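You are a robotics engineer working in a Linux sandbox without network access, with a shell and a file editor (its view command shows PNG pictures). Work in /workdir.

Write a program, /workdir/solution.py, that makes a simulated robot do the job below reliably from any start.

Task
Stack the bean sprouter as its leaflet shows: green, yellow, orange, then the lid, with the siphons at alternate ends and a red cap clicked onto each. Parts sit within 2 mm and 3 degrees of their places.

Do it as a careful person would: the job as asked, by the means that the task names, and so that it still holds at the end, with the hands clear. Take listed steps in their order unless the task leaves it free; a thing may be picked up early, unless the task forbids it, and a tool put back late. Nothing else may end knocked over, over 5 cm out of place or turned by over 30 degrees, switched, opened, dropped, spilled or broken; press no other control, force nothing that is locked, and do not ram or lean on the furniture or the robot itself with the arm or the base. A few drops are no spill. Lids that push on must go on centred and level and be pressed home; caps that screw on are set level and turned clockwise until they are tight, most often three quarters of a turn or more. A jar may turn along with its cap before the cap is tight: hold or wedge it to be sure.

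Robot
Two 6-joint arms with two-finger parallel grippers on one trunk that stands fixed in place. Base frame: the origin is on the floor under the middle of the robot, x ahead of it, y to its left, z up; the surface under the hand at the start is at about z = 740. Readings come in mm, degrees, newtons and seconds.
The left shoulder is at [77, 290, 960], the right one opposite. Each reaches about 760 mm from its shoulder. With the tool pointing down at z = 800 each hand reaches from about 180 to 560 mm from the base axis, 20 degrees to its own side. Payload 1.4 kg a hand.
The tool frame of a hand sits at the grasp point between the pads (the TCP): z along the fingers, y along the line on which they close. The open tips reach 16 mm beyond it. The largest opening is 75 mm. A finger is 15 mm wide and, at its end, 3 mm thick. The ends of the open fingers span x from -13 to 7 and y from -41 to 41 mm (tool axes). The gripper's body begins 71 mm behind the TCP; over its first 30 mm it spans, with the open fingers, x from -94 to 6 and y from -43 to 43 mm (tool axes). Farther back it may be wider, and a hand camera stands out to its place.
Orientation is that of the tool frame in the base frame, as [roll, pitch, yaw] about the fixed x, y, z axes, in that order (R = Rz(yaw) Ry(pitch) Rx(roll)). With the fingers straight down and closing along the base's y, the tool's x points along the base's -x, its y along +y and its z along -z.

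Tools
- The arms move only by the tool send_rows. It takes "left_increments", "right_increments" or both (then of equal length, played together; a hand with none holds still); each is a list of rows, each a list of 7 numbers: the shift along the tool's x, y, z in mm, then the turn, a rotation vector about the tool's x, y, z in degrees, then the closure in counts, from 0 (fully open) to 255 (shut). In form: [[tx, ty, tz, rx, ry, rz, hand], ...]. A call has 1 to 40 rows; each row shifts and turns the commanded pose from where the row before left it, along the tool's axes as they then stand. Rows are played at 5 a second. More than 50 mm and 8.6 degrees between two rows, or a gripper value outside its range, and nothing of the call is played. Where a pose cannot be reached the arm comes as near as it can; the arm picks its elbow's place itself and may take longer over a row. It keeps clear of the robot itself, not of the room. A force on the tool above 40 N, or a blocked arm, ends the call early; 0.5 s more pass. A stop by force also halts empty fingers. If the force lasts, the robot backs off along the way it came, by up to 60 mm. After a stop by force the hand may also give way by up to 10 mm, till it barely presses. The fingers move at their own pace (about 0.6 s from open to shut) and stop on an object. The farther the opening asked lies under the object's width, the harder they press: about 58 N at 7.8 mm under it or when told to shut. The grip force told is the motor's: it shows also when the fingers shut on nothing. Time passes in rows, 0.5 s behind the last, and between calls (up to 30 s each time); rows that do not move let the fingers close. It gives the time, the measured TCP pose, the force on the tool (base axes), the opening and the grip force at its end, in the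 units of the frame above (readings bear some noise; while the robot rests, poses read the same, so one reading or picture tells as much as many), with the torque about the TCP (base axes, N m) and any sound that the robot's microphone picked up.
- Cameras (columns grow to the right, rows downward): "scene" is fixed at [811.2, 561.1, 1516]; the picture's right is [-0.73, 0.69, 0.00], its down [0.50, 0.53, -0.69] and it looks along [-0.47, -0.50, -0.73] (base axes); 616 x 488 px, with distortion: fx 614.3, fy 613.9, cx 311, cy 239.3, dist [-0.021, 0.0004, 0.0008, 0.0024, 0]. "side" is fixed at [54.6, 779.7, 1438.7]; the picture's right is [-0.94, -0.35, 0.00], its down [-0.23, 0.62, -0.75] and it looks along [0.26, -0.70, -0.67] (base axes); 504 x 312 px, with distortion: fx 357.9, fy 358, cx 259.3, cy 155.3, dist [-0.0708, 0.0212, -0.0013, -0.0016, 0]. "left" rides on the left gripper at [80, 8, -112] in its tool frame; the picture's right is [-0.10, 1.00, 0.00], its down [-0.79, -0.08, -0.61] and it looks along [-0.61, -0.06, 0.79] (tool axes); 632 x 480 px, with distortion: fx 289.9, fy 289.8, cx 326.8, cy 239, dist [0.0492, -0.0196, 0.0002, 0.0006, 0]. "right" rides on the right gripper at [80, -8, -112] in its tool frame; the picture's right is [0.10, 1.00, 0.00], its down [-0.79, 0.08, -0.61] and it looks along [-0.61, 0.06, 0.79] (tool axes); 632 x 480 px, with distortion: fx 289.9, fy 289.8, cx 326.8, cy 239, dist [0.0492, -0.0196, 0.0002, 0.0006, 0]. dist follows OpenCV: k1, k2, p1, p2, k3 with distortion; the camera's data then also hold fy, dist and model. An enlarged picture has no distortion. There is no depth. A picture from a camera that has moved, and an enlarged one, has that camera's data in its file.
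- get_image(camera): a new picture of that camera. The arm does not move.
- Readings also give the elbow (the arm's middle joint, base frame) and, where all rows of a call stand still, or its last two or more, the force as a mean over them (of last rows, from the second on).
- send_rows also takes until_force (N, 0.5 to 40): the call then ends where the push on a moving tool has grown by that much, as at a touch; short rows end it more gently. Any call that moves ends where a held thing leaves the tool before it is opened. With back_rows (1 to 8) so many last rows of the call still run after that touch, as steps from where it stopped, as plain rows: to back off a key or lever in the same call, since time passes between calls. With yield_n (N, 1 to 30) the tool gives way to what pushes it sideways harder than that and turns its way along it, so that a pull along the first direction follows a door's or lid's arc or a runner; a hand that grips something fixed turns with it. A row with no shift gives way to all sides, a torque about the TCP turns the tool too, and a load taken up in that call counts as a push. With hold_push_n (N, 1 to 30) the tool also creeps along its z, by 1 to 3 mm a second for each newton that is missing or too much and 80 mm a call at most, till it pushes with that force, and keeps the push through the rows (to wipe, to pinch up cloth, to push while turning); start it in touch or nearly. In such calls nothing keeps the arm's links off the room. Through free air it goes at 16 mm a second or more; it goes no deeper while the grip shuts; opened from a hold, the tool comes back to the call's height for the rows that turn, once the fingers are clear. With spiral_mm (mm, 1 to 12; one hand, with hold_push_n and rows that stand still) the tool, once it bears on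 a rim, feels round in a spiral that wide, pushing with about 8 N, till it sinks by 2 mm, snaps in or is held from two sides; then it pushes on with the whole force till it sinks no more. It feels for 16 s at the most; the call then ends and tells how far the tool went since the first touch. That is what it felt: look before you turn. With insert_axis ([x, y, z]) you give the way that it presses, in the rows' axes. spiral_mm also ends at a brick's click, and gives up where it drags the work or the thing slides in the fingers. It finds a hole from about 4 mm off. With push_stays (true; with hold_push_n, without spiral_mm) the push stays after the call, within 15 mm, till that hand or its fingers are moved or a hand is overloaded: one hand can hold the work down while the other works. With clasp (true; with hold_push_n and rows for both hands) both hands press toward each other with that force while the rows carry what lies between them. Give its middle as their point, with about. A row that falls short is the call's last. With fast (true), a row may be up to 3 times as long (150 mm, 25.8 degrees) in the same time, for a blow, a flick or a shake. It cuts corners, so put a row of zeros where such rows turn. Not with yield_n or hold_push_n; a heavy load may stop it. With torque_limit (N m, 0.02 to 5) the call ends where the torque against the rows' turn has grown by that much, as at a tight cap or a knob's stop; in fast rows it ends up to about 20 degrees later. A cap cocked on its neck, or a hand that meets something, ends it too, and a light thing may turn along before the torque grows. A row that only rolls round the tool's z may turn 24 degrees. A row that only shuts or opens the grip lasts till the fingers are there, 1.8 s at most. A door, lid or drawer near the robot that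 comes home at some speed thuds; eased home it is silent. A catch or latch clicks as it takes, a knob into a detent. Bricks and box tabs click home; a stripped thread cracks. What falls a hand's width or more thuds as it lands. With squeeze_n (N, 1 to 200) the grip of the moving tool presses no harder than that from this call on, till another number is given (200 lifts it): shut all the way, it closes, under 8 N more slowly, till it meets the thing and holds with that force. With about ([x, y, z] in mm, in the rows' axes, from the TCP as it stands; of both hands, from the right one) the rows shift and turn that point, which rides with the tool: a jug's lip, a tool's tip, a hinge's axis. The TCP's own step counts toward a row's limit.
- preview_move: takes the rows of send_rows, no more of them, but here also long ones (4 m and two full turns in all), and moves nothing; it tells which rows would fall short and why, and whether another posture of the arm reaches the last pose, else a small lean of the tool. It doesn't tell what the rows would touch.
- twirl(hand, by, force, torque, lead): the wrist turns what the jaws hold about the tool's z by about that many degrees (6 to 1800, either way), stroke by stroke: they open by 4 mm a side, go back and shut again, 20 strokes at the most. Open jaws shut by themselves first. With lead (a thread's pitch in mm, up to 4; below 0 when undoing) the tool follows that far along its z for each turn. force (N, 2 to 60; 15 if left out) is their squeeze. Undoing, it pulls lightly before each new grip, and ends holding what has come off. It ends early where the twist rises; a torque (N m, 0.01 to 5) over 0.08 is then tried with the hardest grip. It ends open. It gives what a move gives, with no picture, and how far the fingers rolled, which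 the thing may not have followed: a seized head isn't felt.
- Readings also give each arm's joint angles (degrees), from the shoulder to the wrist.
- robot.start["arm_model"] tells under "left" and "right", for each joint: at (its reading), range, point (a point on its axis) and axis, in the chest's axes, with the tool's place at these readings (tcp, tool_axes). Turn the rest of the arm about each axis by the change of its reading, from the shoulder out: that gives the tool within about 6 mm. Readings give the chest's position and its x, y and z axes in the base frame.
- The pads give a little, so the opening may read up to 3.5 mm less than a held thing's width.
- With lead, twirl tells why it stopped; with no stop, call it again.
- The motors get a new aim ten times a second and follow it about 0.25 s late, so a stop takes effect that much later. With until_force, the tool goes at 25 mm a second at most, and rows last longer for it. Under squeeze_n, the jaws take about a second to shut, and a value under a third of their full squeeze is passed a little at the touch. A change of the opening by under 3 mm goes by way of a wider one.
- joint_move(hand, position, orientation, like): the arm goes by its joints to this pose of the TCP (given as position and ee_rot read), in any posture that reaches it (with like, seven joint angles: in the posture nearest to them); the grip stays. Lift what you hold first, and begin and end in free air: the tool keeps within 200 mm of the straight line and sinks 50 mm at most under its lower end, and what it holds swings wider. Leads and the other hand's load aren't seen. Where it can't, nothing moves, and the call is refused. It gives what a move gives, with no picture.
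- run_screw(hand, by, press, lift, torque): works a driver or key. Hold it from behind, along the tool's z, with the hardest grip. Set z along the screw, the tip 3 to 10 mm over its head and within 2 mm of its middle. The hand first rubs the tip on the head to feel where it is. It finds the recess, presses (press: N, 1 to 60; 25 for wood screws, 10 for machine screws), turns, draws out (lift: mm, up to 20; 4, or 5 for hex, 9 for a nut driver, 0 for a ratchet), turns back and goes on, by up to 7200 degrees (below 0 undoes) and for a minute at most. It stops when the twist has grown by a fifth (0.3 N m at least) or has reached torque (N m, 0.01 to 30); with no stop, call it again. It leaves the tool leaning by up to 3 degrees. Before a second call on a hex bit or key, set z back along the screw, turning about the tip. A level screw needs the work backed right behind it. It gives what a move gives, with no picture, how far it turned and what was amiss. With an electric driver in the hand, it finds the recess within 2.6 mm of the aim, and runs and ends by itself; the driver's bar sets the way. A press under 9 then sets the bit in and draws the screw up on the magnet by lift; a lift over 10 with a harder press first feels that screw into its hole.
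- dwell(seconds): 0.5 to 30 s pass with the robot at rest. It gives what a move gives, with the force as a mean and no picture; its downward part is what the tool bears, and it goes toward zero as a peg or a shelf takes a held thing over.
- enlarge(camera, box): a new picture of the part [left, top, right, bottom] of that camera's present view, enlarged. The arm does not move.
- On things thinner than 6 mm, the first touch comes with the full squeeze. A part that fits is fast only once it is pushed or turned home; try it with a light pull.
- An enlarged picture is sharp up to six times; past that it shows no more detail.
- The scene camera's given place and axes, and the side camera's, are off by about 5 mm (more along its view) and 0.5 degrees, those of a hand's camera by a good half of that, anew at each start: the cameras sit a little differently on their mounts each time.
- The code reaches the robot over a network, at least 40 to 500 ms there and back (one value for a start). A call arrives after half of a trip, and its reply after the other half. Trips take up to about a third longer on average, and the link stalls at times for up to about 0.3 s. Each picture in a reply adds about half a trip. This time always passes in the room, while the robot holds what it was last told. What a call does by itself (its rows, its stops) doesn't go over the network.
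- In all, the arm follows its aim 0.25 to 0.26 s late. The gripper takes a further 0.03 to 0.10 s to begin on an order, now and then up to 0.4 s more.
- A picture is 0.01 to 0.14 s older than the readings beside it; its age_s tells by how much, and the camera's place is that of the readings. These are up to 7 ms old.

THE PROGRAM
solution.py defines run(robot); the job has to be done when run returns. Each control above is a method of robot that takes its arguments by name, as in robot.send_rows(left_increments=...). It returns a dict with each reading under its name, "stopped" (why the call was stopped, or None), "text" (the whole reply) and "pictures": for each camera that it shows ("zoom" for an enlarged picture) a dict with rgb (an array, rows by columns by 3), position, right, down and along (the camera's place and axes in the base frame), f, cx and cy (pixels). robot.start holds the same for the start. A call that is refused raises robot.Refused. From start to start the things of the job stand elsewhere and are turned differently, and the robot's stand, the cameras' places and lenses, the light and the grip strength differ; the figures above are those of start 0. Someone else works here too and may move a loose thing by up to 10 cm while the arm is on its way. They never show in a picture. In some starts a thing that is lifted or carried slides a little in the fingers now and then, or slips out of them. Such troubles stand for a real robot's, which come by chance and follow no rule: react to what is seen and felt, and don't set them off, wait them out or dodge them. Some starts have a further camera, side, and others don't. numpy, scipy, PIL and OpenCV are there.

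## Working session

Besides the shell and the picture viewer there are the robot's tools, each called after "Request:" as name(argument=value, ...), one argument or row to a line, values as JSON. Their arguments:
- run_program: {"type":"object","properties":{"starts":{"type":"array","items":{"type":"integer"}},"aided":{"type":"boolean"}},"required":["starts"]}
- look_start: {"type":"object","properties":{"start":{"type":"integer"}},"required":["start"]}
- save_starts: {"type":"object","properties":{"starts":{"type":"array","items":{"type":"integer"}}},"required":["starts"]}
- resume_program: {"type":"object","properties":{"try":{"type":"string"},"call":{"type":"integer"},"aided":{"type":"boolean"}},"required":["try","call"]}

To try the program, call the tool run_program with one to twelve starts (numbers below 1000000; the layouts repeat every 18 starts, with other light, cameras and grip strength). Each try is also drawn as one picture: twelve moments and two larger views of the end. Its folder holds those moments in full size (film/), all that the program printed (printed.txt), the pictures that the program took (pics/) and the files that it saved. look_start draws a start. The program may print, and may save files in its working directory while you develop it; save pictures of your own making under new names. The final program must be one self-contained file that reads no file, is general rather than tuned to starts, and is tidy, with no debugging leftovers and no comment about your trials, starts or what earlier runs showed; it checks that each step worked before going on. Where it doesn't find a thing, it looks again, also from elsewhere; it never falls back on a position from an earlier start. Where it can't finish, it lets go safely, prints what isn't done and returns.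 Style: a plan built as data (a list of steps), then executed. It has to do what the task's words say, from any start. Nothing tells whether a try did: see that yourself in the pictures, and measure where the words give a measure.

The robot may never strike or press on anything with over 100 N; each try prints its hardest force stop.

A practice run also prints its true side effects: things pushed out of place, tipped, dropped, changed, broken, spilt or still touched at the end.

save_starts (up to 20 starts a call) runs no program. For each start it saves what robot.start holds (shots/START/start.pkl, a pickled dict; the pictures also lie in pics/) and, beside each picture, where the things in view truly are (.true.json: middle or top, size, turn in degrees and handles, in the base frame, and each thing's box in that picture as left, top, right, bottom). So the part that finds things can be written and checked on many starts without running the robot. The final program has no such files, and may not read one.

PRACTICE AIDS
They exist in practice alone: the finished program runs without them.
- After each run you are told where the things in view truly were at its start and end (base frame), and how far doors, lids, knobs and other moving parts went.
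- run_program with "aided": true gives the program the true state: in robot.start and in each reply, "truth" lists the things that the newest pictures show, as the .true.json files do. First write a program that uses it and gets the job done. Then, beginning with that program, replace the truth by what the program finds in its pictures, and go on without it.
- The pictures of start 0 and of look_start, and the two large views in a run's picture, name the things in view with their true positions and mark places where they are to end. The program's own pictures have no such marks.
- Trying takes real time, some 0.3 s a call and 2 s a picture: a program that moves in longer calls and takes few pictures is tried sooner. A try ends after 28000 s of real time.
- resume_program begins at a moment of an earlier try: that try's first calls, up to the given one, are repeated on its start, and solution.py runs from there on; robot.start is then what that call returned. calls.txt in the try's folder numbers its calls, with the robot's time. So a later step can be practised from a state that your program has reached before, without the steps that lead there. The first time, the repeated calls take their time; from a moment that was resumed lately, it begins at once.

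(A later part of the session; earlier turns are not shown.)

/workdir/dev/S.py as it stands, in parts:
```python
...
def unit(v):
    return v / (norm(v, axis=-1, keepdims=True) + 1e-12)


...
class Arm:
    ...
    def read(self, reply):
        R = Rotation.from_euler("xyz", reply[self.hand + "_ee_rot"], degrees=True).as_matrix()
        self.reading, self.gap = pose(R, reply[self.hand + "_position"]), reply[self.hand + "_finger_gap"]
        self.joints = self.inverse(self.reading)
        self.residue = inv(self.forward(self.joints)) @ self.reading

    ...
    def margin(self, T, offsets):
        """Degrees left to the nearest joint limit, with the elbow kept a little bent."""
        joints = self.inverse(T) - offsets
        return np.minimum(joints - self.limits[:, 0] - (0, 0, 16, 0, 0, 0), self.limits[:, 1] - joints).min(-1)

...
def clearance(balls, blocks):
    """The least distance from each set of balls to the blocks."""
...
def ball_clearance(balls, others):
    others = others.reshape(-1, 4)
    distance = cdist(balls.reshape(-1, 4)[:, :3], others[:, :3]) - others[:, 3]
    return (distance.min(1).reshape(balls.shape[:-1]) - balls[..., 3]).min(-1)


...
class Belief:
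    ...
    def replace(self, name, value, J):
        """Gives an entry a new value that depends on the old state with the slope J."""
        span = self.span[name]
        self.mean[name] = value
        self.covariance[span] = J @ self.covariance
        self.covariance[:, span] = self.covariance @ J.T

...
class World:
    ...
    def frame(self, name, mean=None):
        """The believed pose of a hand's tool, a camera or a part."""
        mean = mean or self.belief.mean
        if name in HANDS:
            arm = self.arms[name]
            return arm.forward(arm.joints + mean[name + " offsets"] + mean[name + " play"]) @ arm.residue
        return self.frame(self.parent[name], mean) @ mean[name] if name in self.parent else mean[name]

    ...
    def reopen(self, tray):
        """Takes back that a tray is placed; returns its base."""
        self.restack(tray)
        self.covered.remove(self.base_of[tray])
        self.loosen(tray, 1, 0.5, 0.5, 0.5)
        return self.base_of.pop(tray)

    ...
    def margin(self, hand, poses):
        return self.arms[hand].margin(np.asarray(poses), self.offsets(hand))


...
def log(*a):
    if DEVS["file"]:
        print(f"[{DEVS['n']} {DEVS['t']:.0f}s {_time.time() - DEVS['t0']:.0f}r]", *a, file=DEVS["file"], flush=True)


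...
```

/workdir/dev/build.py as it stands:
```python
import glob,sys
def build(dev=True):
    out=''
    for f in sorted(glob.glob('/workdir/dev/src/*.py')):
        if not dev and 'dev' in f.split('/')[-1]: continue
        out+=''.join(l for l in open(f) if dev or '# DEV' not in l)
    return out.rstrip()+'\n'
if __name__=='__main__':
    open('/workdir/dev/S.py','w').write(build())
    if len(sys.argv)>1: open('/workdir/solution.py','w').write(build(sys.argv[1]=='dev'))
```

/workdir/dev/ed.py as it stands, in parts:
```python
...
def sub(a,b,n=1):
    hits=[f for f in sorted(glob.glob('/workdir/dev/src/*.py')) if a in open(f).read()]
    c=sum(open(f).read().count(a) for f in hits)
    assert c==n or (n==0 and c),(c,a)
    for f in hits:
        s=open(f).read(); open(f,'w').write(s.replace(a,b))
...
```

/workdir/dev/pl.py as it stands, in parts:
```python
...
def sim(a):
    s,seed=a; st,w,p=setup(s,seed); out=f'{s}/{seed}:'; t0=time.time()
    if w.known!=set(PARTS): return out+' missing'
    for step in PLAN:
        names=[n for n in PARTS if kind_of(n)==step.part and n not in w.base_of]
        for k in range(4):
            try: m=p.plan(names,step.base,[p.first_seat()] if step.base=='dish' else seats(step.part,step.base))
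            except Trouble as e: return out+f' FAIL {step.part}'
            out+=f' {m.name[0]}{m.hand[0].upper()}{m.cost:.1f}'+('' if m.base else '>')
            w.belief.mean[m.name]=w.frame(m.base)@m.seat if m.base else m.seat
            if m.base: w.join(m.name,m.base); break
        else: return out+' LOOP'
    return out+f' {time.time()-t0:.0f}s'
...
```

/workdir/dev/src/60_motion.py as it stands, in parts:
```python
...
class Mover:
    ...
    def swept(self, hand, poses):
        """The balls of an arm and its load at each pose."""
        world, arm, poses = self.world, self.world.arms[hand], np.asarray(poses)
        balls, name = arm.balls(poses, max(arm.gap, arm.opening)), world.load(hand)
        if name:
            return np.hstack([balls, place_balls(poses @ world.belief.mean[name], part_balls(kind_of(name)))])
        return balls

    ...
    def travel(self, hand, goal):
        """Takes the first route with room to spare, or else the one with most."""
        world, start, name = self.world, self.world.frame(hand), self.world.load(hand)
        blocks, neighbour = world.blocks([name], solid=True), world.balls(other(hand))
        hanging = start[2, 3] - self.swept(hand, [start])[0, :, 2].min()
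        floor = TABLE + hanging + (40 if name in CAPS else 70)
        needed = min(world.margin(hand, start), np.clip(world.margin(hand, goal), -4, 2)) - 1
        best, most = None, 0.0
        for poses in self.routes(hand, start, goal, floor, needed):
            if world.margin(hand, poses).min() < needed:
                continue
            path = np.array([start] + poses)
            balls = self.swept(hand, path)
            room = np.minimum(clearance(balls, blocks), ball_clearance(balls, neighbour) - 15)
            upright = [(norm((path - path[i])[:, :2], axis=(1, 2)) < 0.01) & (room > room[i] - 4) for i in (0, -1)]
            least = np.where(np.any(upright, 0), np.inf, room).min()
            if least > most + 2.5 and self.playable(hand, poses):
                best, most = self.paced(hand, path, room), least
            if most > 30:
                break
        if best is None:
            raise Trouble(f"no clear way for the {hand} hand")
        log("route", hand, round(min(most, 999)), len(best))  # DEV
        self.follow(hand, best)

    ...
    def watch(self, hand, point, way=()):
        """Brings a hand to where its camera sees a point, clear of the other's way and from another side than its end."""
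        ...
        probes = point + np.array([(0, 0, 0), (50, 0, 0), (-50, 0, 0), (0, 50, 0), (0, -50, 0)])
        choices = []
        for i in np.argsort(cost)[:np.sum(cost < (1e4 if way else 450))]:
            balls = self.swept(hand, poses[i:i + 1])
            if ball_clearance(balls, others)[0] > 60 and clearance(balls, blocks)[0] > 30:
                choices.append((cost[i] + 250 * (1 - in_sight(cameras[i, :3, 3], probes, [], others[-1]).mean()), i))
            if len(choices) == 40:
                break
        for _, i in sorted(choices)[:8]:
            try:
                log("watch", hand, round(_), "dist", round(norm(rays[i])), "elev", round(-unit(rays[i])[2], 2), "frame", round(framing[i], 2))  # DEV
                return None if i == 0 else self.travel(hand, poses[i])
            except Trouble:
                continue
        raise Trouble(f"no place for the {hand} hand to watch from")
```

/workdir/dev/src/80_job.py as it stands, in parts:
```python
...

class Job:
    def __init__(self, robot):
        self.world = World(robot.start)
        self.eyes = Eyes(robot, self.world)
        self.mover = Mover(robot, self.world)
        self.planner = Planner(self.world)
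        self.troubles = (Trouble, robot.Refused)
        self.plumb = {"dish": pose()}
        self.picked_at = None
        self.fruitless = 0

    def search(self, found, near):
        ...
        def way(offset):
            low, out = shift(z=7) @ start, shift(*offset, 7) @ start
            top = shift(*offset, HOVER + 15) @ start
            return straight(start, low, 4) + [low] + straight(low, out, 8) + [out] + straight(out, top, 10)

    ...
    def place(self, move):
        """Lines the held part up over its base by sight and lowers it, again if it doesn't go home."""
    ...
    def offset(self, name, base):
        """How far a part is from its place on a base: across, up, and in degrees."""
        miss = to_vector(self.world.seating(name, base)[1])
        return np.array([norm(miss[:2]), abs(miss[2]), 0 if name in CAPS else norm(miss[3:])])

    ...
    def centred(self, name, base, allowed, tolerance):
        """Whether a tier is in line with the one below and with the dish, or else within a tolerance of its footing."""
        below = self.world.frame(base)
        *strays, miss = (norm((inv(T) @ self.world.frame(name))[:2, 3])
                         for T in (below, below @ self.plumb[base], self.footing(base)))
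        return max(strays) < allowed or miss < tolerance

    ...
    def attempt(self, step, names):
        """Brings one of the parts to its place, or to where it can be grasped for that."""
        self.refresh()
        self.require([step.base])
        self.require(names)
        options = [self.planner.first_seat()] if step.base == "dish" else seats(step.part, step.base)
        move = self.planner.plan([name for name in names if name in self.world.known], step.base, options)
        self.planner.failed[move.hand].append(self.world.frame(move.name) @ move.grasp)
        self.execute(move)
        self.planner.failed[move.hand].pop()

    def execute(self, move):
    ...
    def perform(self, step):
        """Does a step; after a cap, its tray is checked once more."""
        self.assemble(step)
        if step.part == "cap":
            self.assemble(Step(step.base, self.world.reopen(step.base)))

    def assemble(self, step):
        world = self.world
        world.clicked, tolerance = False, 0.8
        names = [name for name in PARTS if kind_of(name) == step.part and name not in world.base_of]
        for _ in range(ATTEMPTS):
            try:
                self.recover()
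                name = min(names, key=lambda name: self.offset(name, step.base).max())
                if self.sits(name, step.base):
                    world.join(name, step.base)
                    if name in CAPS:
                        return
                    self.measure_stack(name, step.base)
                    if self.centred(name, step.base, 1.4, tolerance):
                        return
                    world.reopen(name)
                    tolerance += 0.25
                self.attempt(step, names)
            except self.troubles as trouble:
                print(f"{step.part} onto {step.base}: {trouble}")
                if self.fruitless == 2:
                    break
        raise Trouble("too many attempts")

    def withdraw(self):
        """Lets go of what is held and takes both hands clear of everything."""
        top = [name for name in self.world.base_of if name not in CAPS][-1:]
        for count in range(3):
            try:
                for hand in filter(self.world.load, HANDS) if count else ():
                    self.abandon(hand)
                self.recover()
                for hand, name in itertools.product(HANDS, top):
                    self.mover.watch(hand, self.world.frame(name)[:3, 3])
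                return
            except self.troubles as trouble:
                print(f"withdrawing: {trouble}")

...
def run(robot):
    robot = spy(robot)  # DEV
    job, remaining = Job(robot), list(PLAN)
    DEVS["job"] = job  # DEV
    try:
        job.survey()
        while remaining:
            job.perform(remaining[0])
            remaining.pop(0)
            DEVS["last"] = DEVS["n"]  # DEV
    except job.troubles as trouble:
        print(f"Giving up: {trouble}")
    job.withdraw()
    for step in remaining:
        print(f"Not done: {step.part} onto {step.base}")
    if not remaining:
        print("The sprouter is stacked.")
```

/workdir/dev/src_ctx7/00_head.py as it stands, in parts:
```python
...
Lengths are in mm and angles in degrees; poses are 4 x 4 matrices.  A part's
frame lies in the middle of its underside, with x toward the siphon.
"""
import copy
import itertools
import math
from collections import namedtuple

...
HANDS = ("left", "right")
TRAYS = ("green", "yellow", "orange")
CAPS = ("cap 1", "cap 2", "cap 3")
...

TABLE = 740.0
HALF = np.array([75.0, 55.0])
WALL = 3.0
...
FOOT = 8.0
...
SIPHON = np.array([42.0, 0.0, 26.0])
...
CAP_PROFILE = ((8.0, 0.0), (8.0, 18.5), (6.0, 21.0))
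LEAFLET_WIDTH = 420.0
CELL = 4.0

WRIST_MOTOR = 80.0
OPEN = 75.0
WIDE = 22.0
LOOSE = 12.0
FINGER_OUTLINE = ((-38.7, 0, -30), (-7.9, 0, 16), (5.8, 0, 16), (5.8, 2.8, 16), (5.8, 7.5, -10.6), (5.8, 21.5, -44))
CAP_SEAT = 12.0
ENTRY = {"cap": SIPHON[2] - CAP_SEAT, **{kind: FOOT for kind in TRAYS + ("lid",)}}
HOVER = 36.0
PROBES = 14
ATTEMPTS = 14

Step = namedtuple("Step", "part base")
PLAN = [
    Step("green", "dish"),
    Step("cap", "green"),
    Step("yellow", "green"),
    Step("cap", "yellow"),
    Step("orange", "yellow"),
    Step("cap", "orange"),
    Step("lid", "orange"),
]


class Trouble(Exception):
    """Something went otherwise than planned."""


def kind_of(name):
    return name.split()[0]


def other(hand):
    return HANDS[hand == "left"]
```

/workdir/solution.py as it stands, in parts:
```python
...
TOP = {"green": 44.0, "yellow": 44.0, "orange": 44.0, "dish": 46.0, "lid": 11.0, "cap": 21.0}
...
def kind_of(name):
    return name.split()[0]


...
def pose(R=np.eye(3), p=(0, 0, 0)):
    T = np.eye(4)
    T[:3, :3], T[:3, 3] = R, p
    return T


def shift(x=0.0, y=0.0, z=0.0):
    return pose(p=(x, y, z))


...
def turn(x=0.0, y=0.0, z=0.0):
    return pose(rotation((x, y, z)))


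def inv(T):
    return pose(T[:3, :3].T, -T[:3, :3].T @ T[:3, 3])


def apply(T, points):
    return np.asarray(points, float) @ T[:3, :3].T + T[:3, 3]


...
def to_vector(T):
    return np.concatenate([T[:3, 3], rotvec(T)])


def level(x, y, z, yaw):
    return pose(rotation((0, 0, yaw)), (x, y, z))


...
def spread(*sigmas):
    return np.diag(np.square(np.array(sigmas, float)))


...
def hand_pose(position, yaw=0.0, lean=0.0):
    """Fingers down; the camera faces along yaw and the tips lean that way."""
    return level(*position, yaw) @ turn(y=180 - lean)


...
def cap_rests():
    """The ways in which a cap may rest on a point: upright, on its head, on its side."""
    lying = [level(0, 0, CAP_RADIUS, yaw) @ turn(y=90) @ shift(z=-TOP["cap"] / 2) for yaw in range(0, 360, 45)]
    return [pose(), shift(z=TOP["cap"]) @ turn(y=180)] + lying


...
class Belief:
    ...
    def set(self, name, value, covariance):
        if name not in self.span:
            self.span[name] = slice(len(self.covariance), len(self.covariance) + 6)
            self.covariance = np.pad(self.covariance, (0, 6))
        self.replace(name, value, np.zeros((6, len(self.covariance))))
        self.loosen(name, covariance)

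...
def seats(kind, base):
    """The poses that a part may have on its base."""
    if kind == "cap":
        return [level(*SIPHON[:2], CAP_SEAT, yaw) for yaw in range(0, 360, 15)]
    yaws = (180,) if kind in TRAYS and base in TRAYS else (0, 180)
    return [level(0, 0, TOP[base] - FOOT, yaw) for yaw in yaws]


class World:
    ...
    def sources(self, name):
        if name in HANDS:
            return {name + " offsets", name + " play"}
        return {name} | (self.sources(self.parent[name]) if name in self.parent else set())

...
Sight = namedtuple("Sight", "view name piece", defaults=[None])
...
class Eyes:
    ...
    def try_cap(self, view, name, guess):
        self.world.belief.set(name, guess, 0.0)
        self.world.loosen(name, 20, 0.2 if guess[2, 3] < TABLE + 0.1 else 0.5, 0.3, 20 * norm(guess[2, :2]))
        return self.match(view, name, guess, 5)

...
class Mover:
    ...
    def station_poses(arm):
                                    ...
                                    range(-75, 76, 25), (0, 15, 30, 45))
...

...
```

```bash
cd /workdir/dev; cp -r src src_ctx8; cat ed.py; python3 - <<'EOF'
def sub(f,a,b):
    p='/workdir/dev/src/'+f; s=open(p).read(); assert s.count(a)==1,(f,a,s.count(a)); open(p,'w').write(s.replace(a,b))
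sub('00_head.py','''frame lies in the middle of its underside, with x toward the siphon.
"""''','''frame lies in the middle of its underside, with x toward the siphon.

The arms' readings are too coarse for the job, so every part is lined up by
sight: its edges are fitted in the pictures, and a filter turns the fits into
the poses of the parts and the errors of the joints and the cameras.
"""''')
sub('00_head.py','''TABLE = 740.0
''','''# The table, the parts and the leaflet.
TABLE = 740.0
''')
sub('00_head.py','''LEAFLET_WIDTH = 420.0
CELL = 4.0

WRIST_MOTOR = 80.0
OPEN = 75.0
WIDE = 22.0
LOOSE = 12.0
FINGER_OUTLINE = ((-38.7, 0, -30), (-7.9, 0, 16), (5.8, 0, 16), (5.8, 2.8, 16), (5.8, 7.5, -10.6), (5.8, 21.5, -44))
CAP_SEAT = 12.0
ENTRY = {"cap": SIPHON[2] - CAP_SEAT, **{kind: FOOT for kind in TRAYS + ("lid",)}}
HOVER = 36.0
PROBES = 14
ATTEMPTS = 14
''','''CAP_SEAT = 12.0
ENTRY = {"cap": SIPHON[2] - CAP_SEAT, **{kind: FOOT for kind in TRAYS + ("lid",)}}
LEAFLET_WIDTH = 420.0

# The hands.
FINGER_OUTLINE = ((-38.7, 0, -30), (-7.9, 0, 16), (5.8, 0, 16), (5.8, 2.8, 16), (5.8, 7.5, -10.6), (5.8, 21.5, -44))
WRIST_MOTOR = 80.0
OPEN = 75.0

# The way of working.
WIDE = 22.0  # spare opening of the fingers to take a part
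LOOSE = 12.0  # spare opening to let it go
HOVER = 36.0  # height from which a part or its seat is approached
CELL = 4.0  # grid of the pictures laid on the table
PROBES = 14  # tries at a seat with one grasp
ATTEMPTS = 14  # grasps for one step
''')
sub('00_head.py','''    """Something went otherwise than planned."""
''','''    """Something went otherwise than planned."""


class Blocked(Trouble):
    """A hand has no way to where it should go."""
''')
sub('60_motion.py','raise Trouble(f"no clear way for the {hand} hand")','raise Blocked(f"no clear way for the {hand} hand")')
sub('60_motion.py','''        for _, i in sorted(choices)[:8]:
            try:
                log("watch", hand, round(_), "dist", round(norm(rays[i])), "elev", round(-unit(rays[i])[2], 2), "frame", round(framing[i], 2))  # DEV
                return None if i == 0 else self.travel(hand, poses[i])
            except Trouble:
                continue
        raise Trouble(f"no place for the {hand} hand to watch from")
''','''        log("watch", hand, [round(c) for c, _ in sorted(choices)[:3]])  # DEV
        self.visit(hand, [poses[i] for _, i in sorted(choices)[:8]])

    def park(self, hand):
        """Takes a hand to a place nearby that is well away from all parts."""
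        world, now = self.world, self.world.frame(hand)
        poses = np.concatenate([[now], self.stations[hand]])
        poses = poses[np.argsort(norm((poses - now) * (100, 100, 100, 1), axis=(1, 2)))[:1500]]
        balls, blocks = self.swept(hand, poses), world.blocks(solid=True)
        spare = [clearance(balls, blocks[:2]) - 40, clearance(balls, blocks[2:]) - 110,
                 ball_clearance(balls, world.balls(other(hand))) - 60, world.margin(hand, poses) - 6]
        self.visit(hand, poses[np.min(spare, 0) > 0][:80:10])

    def visit(self, hand, poses):
        """Goes to the first of the poses to which there is a way."""
        for T in poses:
            try:
                return None if np.allclose(T, self.world.frame(hand)) else self.travel(hand, T)
            except Trouble:
                continue
        raise Blocked(f"no free place for the {hand} hand")
''')
sub('80_job.py','''        self.planner.failed[move.hand].append(self.world.frame(move.name) @ move.grasp)
        self.execute(move)
        self.planner.failed[move.hand].pop()
''','''        tool = self.world.frame(move.name) @ move.grasp
        try:
            self.execute(move)
        except self.troubles as trouble:
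            self.planner.failed[move.hand] += [tool] * (3 if isinstance(trouble, Blocked) else 1)
            raise
''')
sub('80_job.py','self.troubles = (Trouble, robot.Refused)','self.troubles = (Trouble, robot.Refused, np.linalg.LinAlgError)')
sub('80_job.py','''        top = [name for name in self.world.base_of if name not in CAPS][-1:]
''','')
sub('80_job.py','''                for hand, name in itertools.product(HANDS, top):
                    self.mover.watch(hand, self.world.frame(name)[:3, 3])
''','''                for hand in HANDS[::-1] if count % 2 else HANDS:
                    self.mover.park(hand)
''')
sub('80_job.py','self.centred(name, step.base, 1.4, tolerance)','self.centred(name, step.base, 1.25, tolerance)')
sub('80_job.py','''        """Does a step; after a cap, its tray is checked once more."""
        self.assemble(step)
        if step.part == "cap":
            self.assemble(Step(step.base, self.world.reopen(step.base)))

    def assemble(self, step):
''','''        """Does a step and tells how it came out; after a cap, its tray is checked once more."""
        self.assemble(step)
        if step.part != "cap":
            across, _, angle = self.offset(*step)
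            return f"{across:.1f} mm and {angle:.1f} degrees off"
        outcome = "clicked" if self.world.clicked else "seen home"
        self.assemble(Step(step.base, self.world.reopen(step.base)))
        return outcome

    def assemble(self, step):
        """Makes attempts until the part is found in its place."""
''')
sub('80_job.py','''        while remaining:
            job.perform(remaining[0])
            remaining.pop(0)
''','''        for step in PLAN:
            print(f"{step.part} on {step.base}: {job.perform(step)}")
            remaining.remove(step)
''')
sub('80_job.py','''class Job:
''','''class Job:
    """Carries out steps: finds, picks, places and checks, and begins again where something goes wrong."""

''')
EOF
python3 build.py; awk 'length>120 && !/# DEV/ {print FILENAME":"FNR": "$0}' src/[0-8]*.py
```

```text
import glob
def sub(a,b,n=1):
    hits=[f for f in sorted(glob.glob('/workdir/dev/src/*.py')) if a in open(f).read()]
    c=sum(open(f).read().count(a) for f in hits)
    assert c==n or (n==0 and c),(c,a)
    for f in hits:
        s=open(f).read(); open(f,'w').write(s.replace(a,b))
def span(a,b,new):
    hits=[f for f in sorted(glob.glob('/workdir/dev/src/*.py')) if a in open(f).read()]
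    assert len(hits)==1,(hits,a)
    s=open(hits[0]).read(); assert s.count(a)==1,a; i=s.index(a); j=s.index(b,i+1) if b else len(s)
    open(hits[0],'w').write(s[:i]+new+s[j:])
src/20_vision.py:297:             fall = ndimage.uniform_filter1d(ndimage.maximum_filter1d(fall, 3, axis) + fall, 2 * cells[1 - axis], 1 - axis)
src/30_arm.py:78:         links = [a + (b - a) * s for a, b in ((shoulder, elbow), (elbow, knuckle), (wrist, motor)) for s in (0.4, 0.7, 1)]
src/40_belief.py:100:                 self.belief.set(camera + " camera", inv(self.arms[camera].reading) @ T, spread(2, 2, 3.5, 0.3, 0.3, 0.3))
src/40_belief.py:123:         return lambda mean: inv(self.frame(origin, mean)) @ self.frame(name, mean), self.sources(origin) ^ self.sources(name)
src/40_belief.py:177:         return min(((seat, inv(seat) @ T) for seat in seats(kind_of(name), base)), key=lambda pair: norm(to_vector(pair[1])))
src/40_belief.py:219:         bottom = max([TABLE] + [self.frame(name)[2, 3] + TOP[name] - FOOT for name in self.covered.intersection(without)])
src/50_eyes.py:177:                 sights += [Sight(view, cap)] + [Sight(view, name, "siphon") for name in boxes if cap in self.world.parent]
src/50_eyes.py:215:         return all(norm((self.world.frame(rival) - T) @ (0, 0, 10, 1)) > (13 if name in CAPS else 30) for rival in rivals)
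src/50_eyes.py:291:             fits = [self.try_cap(close, name, shift(*foot) @ rest) for rest in cap_rests()[:None if self.surveyed else 1]]
src/60_motion.py:104:         options = np.array(list(itertools.product(range(0, 200, 20), (0, 60, 130, 200), (0, -60, 60), (0, 0.5, 0.8, 1))))
src/60_motion.py:110:                 step = apply(turn(z=math.degrees(math.atan2(y, x))), (np.clip(math.hypot(x, y) - 220, 0, pull), swerve, up))
src/60_motion.py:160:         poses = np.array([hand_pose(apply(level(*arm.base[:2], TABLE, bearing), (radius, 0, height)), bearing + swing, lean)
src/60_motion.py:165:         """Brings a hand to where its camera sees a point, clear of the other's way and from another side than its end."""
src/70_planner.py:120:         raising = np.min([np.roll(putting[lean].min(0).reshape(len(places), -1), 6 * (lean > 0), 1) for lean, _ in turns], 0)
src/70_planner.py:130:                 later = raising[np.arange(len(ends)) // len(yaws), np.round(np.degrees(np.arctan2(y, x)) / 30).astype(int)]
```

```bash
cd /workdir/dev; python3 - <<'EOF'
from ed import sub
sub('''            fall = ndimage.uniform_filter1d(ndimage.maximum_filter1d(fall, 3, axis) + fall, 2 * cells[1 - axis], 1 - axis)
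''','''            fall = ndimage.maximum_filter1d(fall, 3, axis) + fall
            fall = ndimage.uniform_filter1d(fall, 2 * cells[1 - axis], 1 - axis)
''')
sub('''        links = [a + (b - a) * s for a, b in ((shoulder, elbow), (elbow, knuckle), (wrist, motor)) for s in (0.4, 0.7, 1)]
''','''        spans = ((shoulder, elbow), (elbow, knuckle), (wrist, motor))
        links = [a + (b - a) * s for a, b in spans for s in (0.4, 0.7, 1)]
''')
sub('''                self.parent[camera + " camera"] = camera
                self.belief.set(camera + " camera", inv(self.arms[camera].reading) @ T, spread(2, 2, 3.5, 0.3, 0.3, 0.3))
''','''                mount = inv(self.arms[camera].reading) @ T
                self.parent[camera + " camera"] = camera
                self.belief.set(camera + " camera", mount, spread(2, 2, 3.5, 0.3, 0.3, 0.3))
''')
sub('''        return lambda mean: inv(self.frame(origin, mean)) @ self.frame(name, mean), self.sources(origin) ^ self.sources(name)
''','''        sources = self.sources(origin) ^ self.sources(name)
        return lambda mean: inv(self.frame(origin, mean)) @ self.frame(name, mean), sources
''')
sub('''        return min(((seat, inv(seat) @ T) for seat in seats(kind_of(name), base)), key=lambda pair: norm(to_vector(pair[1])))
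''','''        nearest = min(seats(kind_of(name), base), key=lambda seat: norm(to_vector(inv(seat) @ T)))
        return nearest, inv(nearest) @ T
''')
sub('''        bottom = max([TABLE] + [self.frame(name)[2, 3] + TOP[name] - FOOT for name in self.covered.intersection(without)])
''','''        bottom = max([TABLE] + [self.frame(name)[2, 3] + TOP[name] - FOOT for name in self.covered & set(without)])
''')
sub('''                sights += [Sight(view, cap)] + [Sight(view, name, "siphon") for name in boxes if cap in self.world.parent]
''','''                sights.append(Sight(view, cap))
                sights += [Sight(view, name, "siphon") for name in boxes if cap in self.world.parent]
''')
sub('''        return all(norm((self.world.frame(rival) - T) @ (0, 0, 10, 1)) > (13 if name in CAPS else 30) for rival in rivals)
''','''        apart = 13 if name in CAPS else 30
        return all(norm((self.world.frame(rival) - T) @ (0, 0, 10, 1)) > apart for rival in rivals)
''')
sub('''            fits = [self.try_cap(close, name, shift(*foot) @ rest) for rest in cap_rests()[:None if self.surveyed else 1]]
''','''            fits = [self.try_cap(close, name, shift(*foot) @ rest) for rest in rests]
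''')
sub('''        near = (300, 100) if former is None else former[:2, 3]
''','''        near = (300, 100) if former is None else former[:2, 3]
        rests = cap_rests() if self.surveyed else [pose()]
''')
sub('''        options = np.array(list(itertools.product(range(0, 200, 20), (0, 60, 130, 200), (0, -60, 60), (0, 0.5, 0.8, 1))))
''','''        options = np.array([*itertools.product(range(0, 200, 20), (0, 60, 130, 200), (0, -60, 60), (0, 0.5, 0.8, 1))])
''')
sub('''                step = apply(turn(z=math.degrees(math.atan2(y, x))), (np.clip(math.hypot(x, y) - 220, 0, pull), swerve, up))
''','''                inward = np.clip(math.hypot(x, y) - 220, 0, pull)
                step = apply(turn(z=math.degrees(math.atan2(y, x))), (inward, swerve, up))
''')
sub('''        poses = np.array([hand_pose(apply(level(*arm.base[:2], TABLE, bearing), (radius, 0, height)), bearing + swing, lean)
''','''        poses = np.array([level(*arm.base[:2], TABLE, bearing) @ hand_pose((radius, 0, height), swing, lean)
''')
sub('''    def station_poses(arm):
''','''    def station_poses(arm):
        """Tool poses all over an arm's reach, for it to wait and watch at."""
''')
sub('''        """Brings a hand to where its camera sees a point, clear of the other's way and from another side than its end."""
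''','''        """Brings a hand to where it is clear of the other's way and its camera sees a point from another side."""
''')
sub('''        raising = np.min([np.roll(putting[lean].min(0).reshape(len(places), -1), 6 * (lean > 0), 1) for lean, _ in turns], 0)
''','''        raising = np.min([np.roll(putting[lean].min(0).reshape(len(places), -1), 6 * (lean > 0), 1)
                          for lean, _ in turns], 0)
''')
sub('''                later = raising[np.arange(len(ends)) // len(yaws), np.round(np.degrees(np.arctan2(y, x)) / 30).astype(int)]
''','''                headings = np.round(np.degrees(np.arctan2(y, x)) / 30).astype(int)
                later = raising[np.arange(len(ends)) // len(yaws), headings]
''')
sub('''        self.parent = {}
        self.known = set()
        self.covered = set()
        self.carried = set()
        self.base_of = {}
''','''        self.parent = {}  # the hand that a camera or a held part rides with
        self.known = set()  # parts whose place is known
        self.covered = set()  # parts that need no more watching
        self.carried = set()  # parts that have been lifted, and so may have fallen
        self.base_of = {}  # what each placed part sits on
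''')
EOF
python3 build.py final; cd ..; awk 'length>120' solution.py | wc -l; python3 - <<'EOF'
import ast,re,collections
s=open('/workdir/solution.py').read(); t=ast.parse(s)
words=collections.Counter(re.findall(r'\w+',s))
defs=[n.name for n in ast.walk(t) if isinstance(n,(ast.FunctionDef,ast.ClassDef))]+[x.id for n in t.body if isinstance(n,ast.Assign) for x in n.targets if isinstance(x,ast.Name)]
print('unused',[d for d in defs if words[d]<2])
for f in [n for n in ast.walk(t) if isinstance(n,ast.FunctionDef)]:
    st={n.id for n in ast.walk(f) if isinstance(n,ast.Name) and isinstance(n.ctx,ast.Store)}|{a.arg for a in f.args.args}
    ld={n.id for n in ast.walk(f) if isinstance(n,ast.Name) and isinstance(n.ctx,ast.Load)}
    if st-ld-{'_','self'}: print(f.name,st-ld)
import builtins
allst={n.id for n in ast.walk(t) if isinstance(n,ast.Name) and isinstance(n.ctx,ast.Store)}|{n.arg for n in ast.walk(t) if isinstance(n,ast.arg)}|set(defs)|{(a.asname or a.name) for n in ast.walk(t) if isinstance(n,(ast.Import,ast.ImportFrom)) for a in n.names}|set(dir(builtins))
print('undefined',{n.id for n in ast.walk(t) if isinstance(n,ast.Name)}-allst)
at=collections.Counter(n.attr for n in ast.walk(t) if isinstance(n,ast.Attribute) and isinstance(n.ctx,ast.Load))
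print('attrs never read',{n.attr for n in ast.walk(t) if isinstance(n,ast.Attribute) and isinstance(n.ctx,ast.Store)}-set(at))
EOF
python3 dev/build.py dev
```

```text
0
unused []
undefined {'trouble'}
attrs never read set()
```

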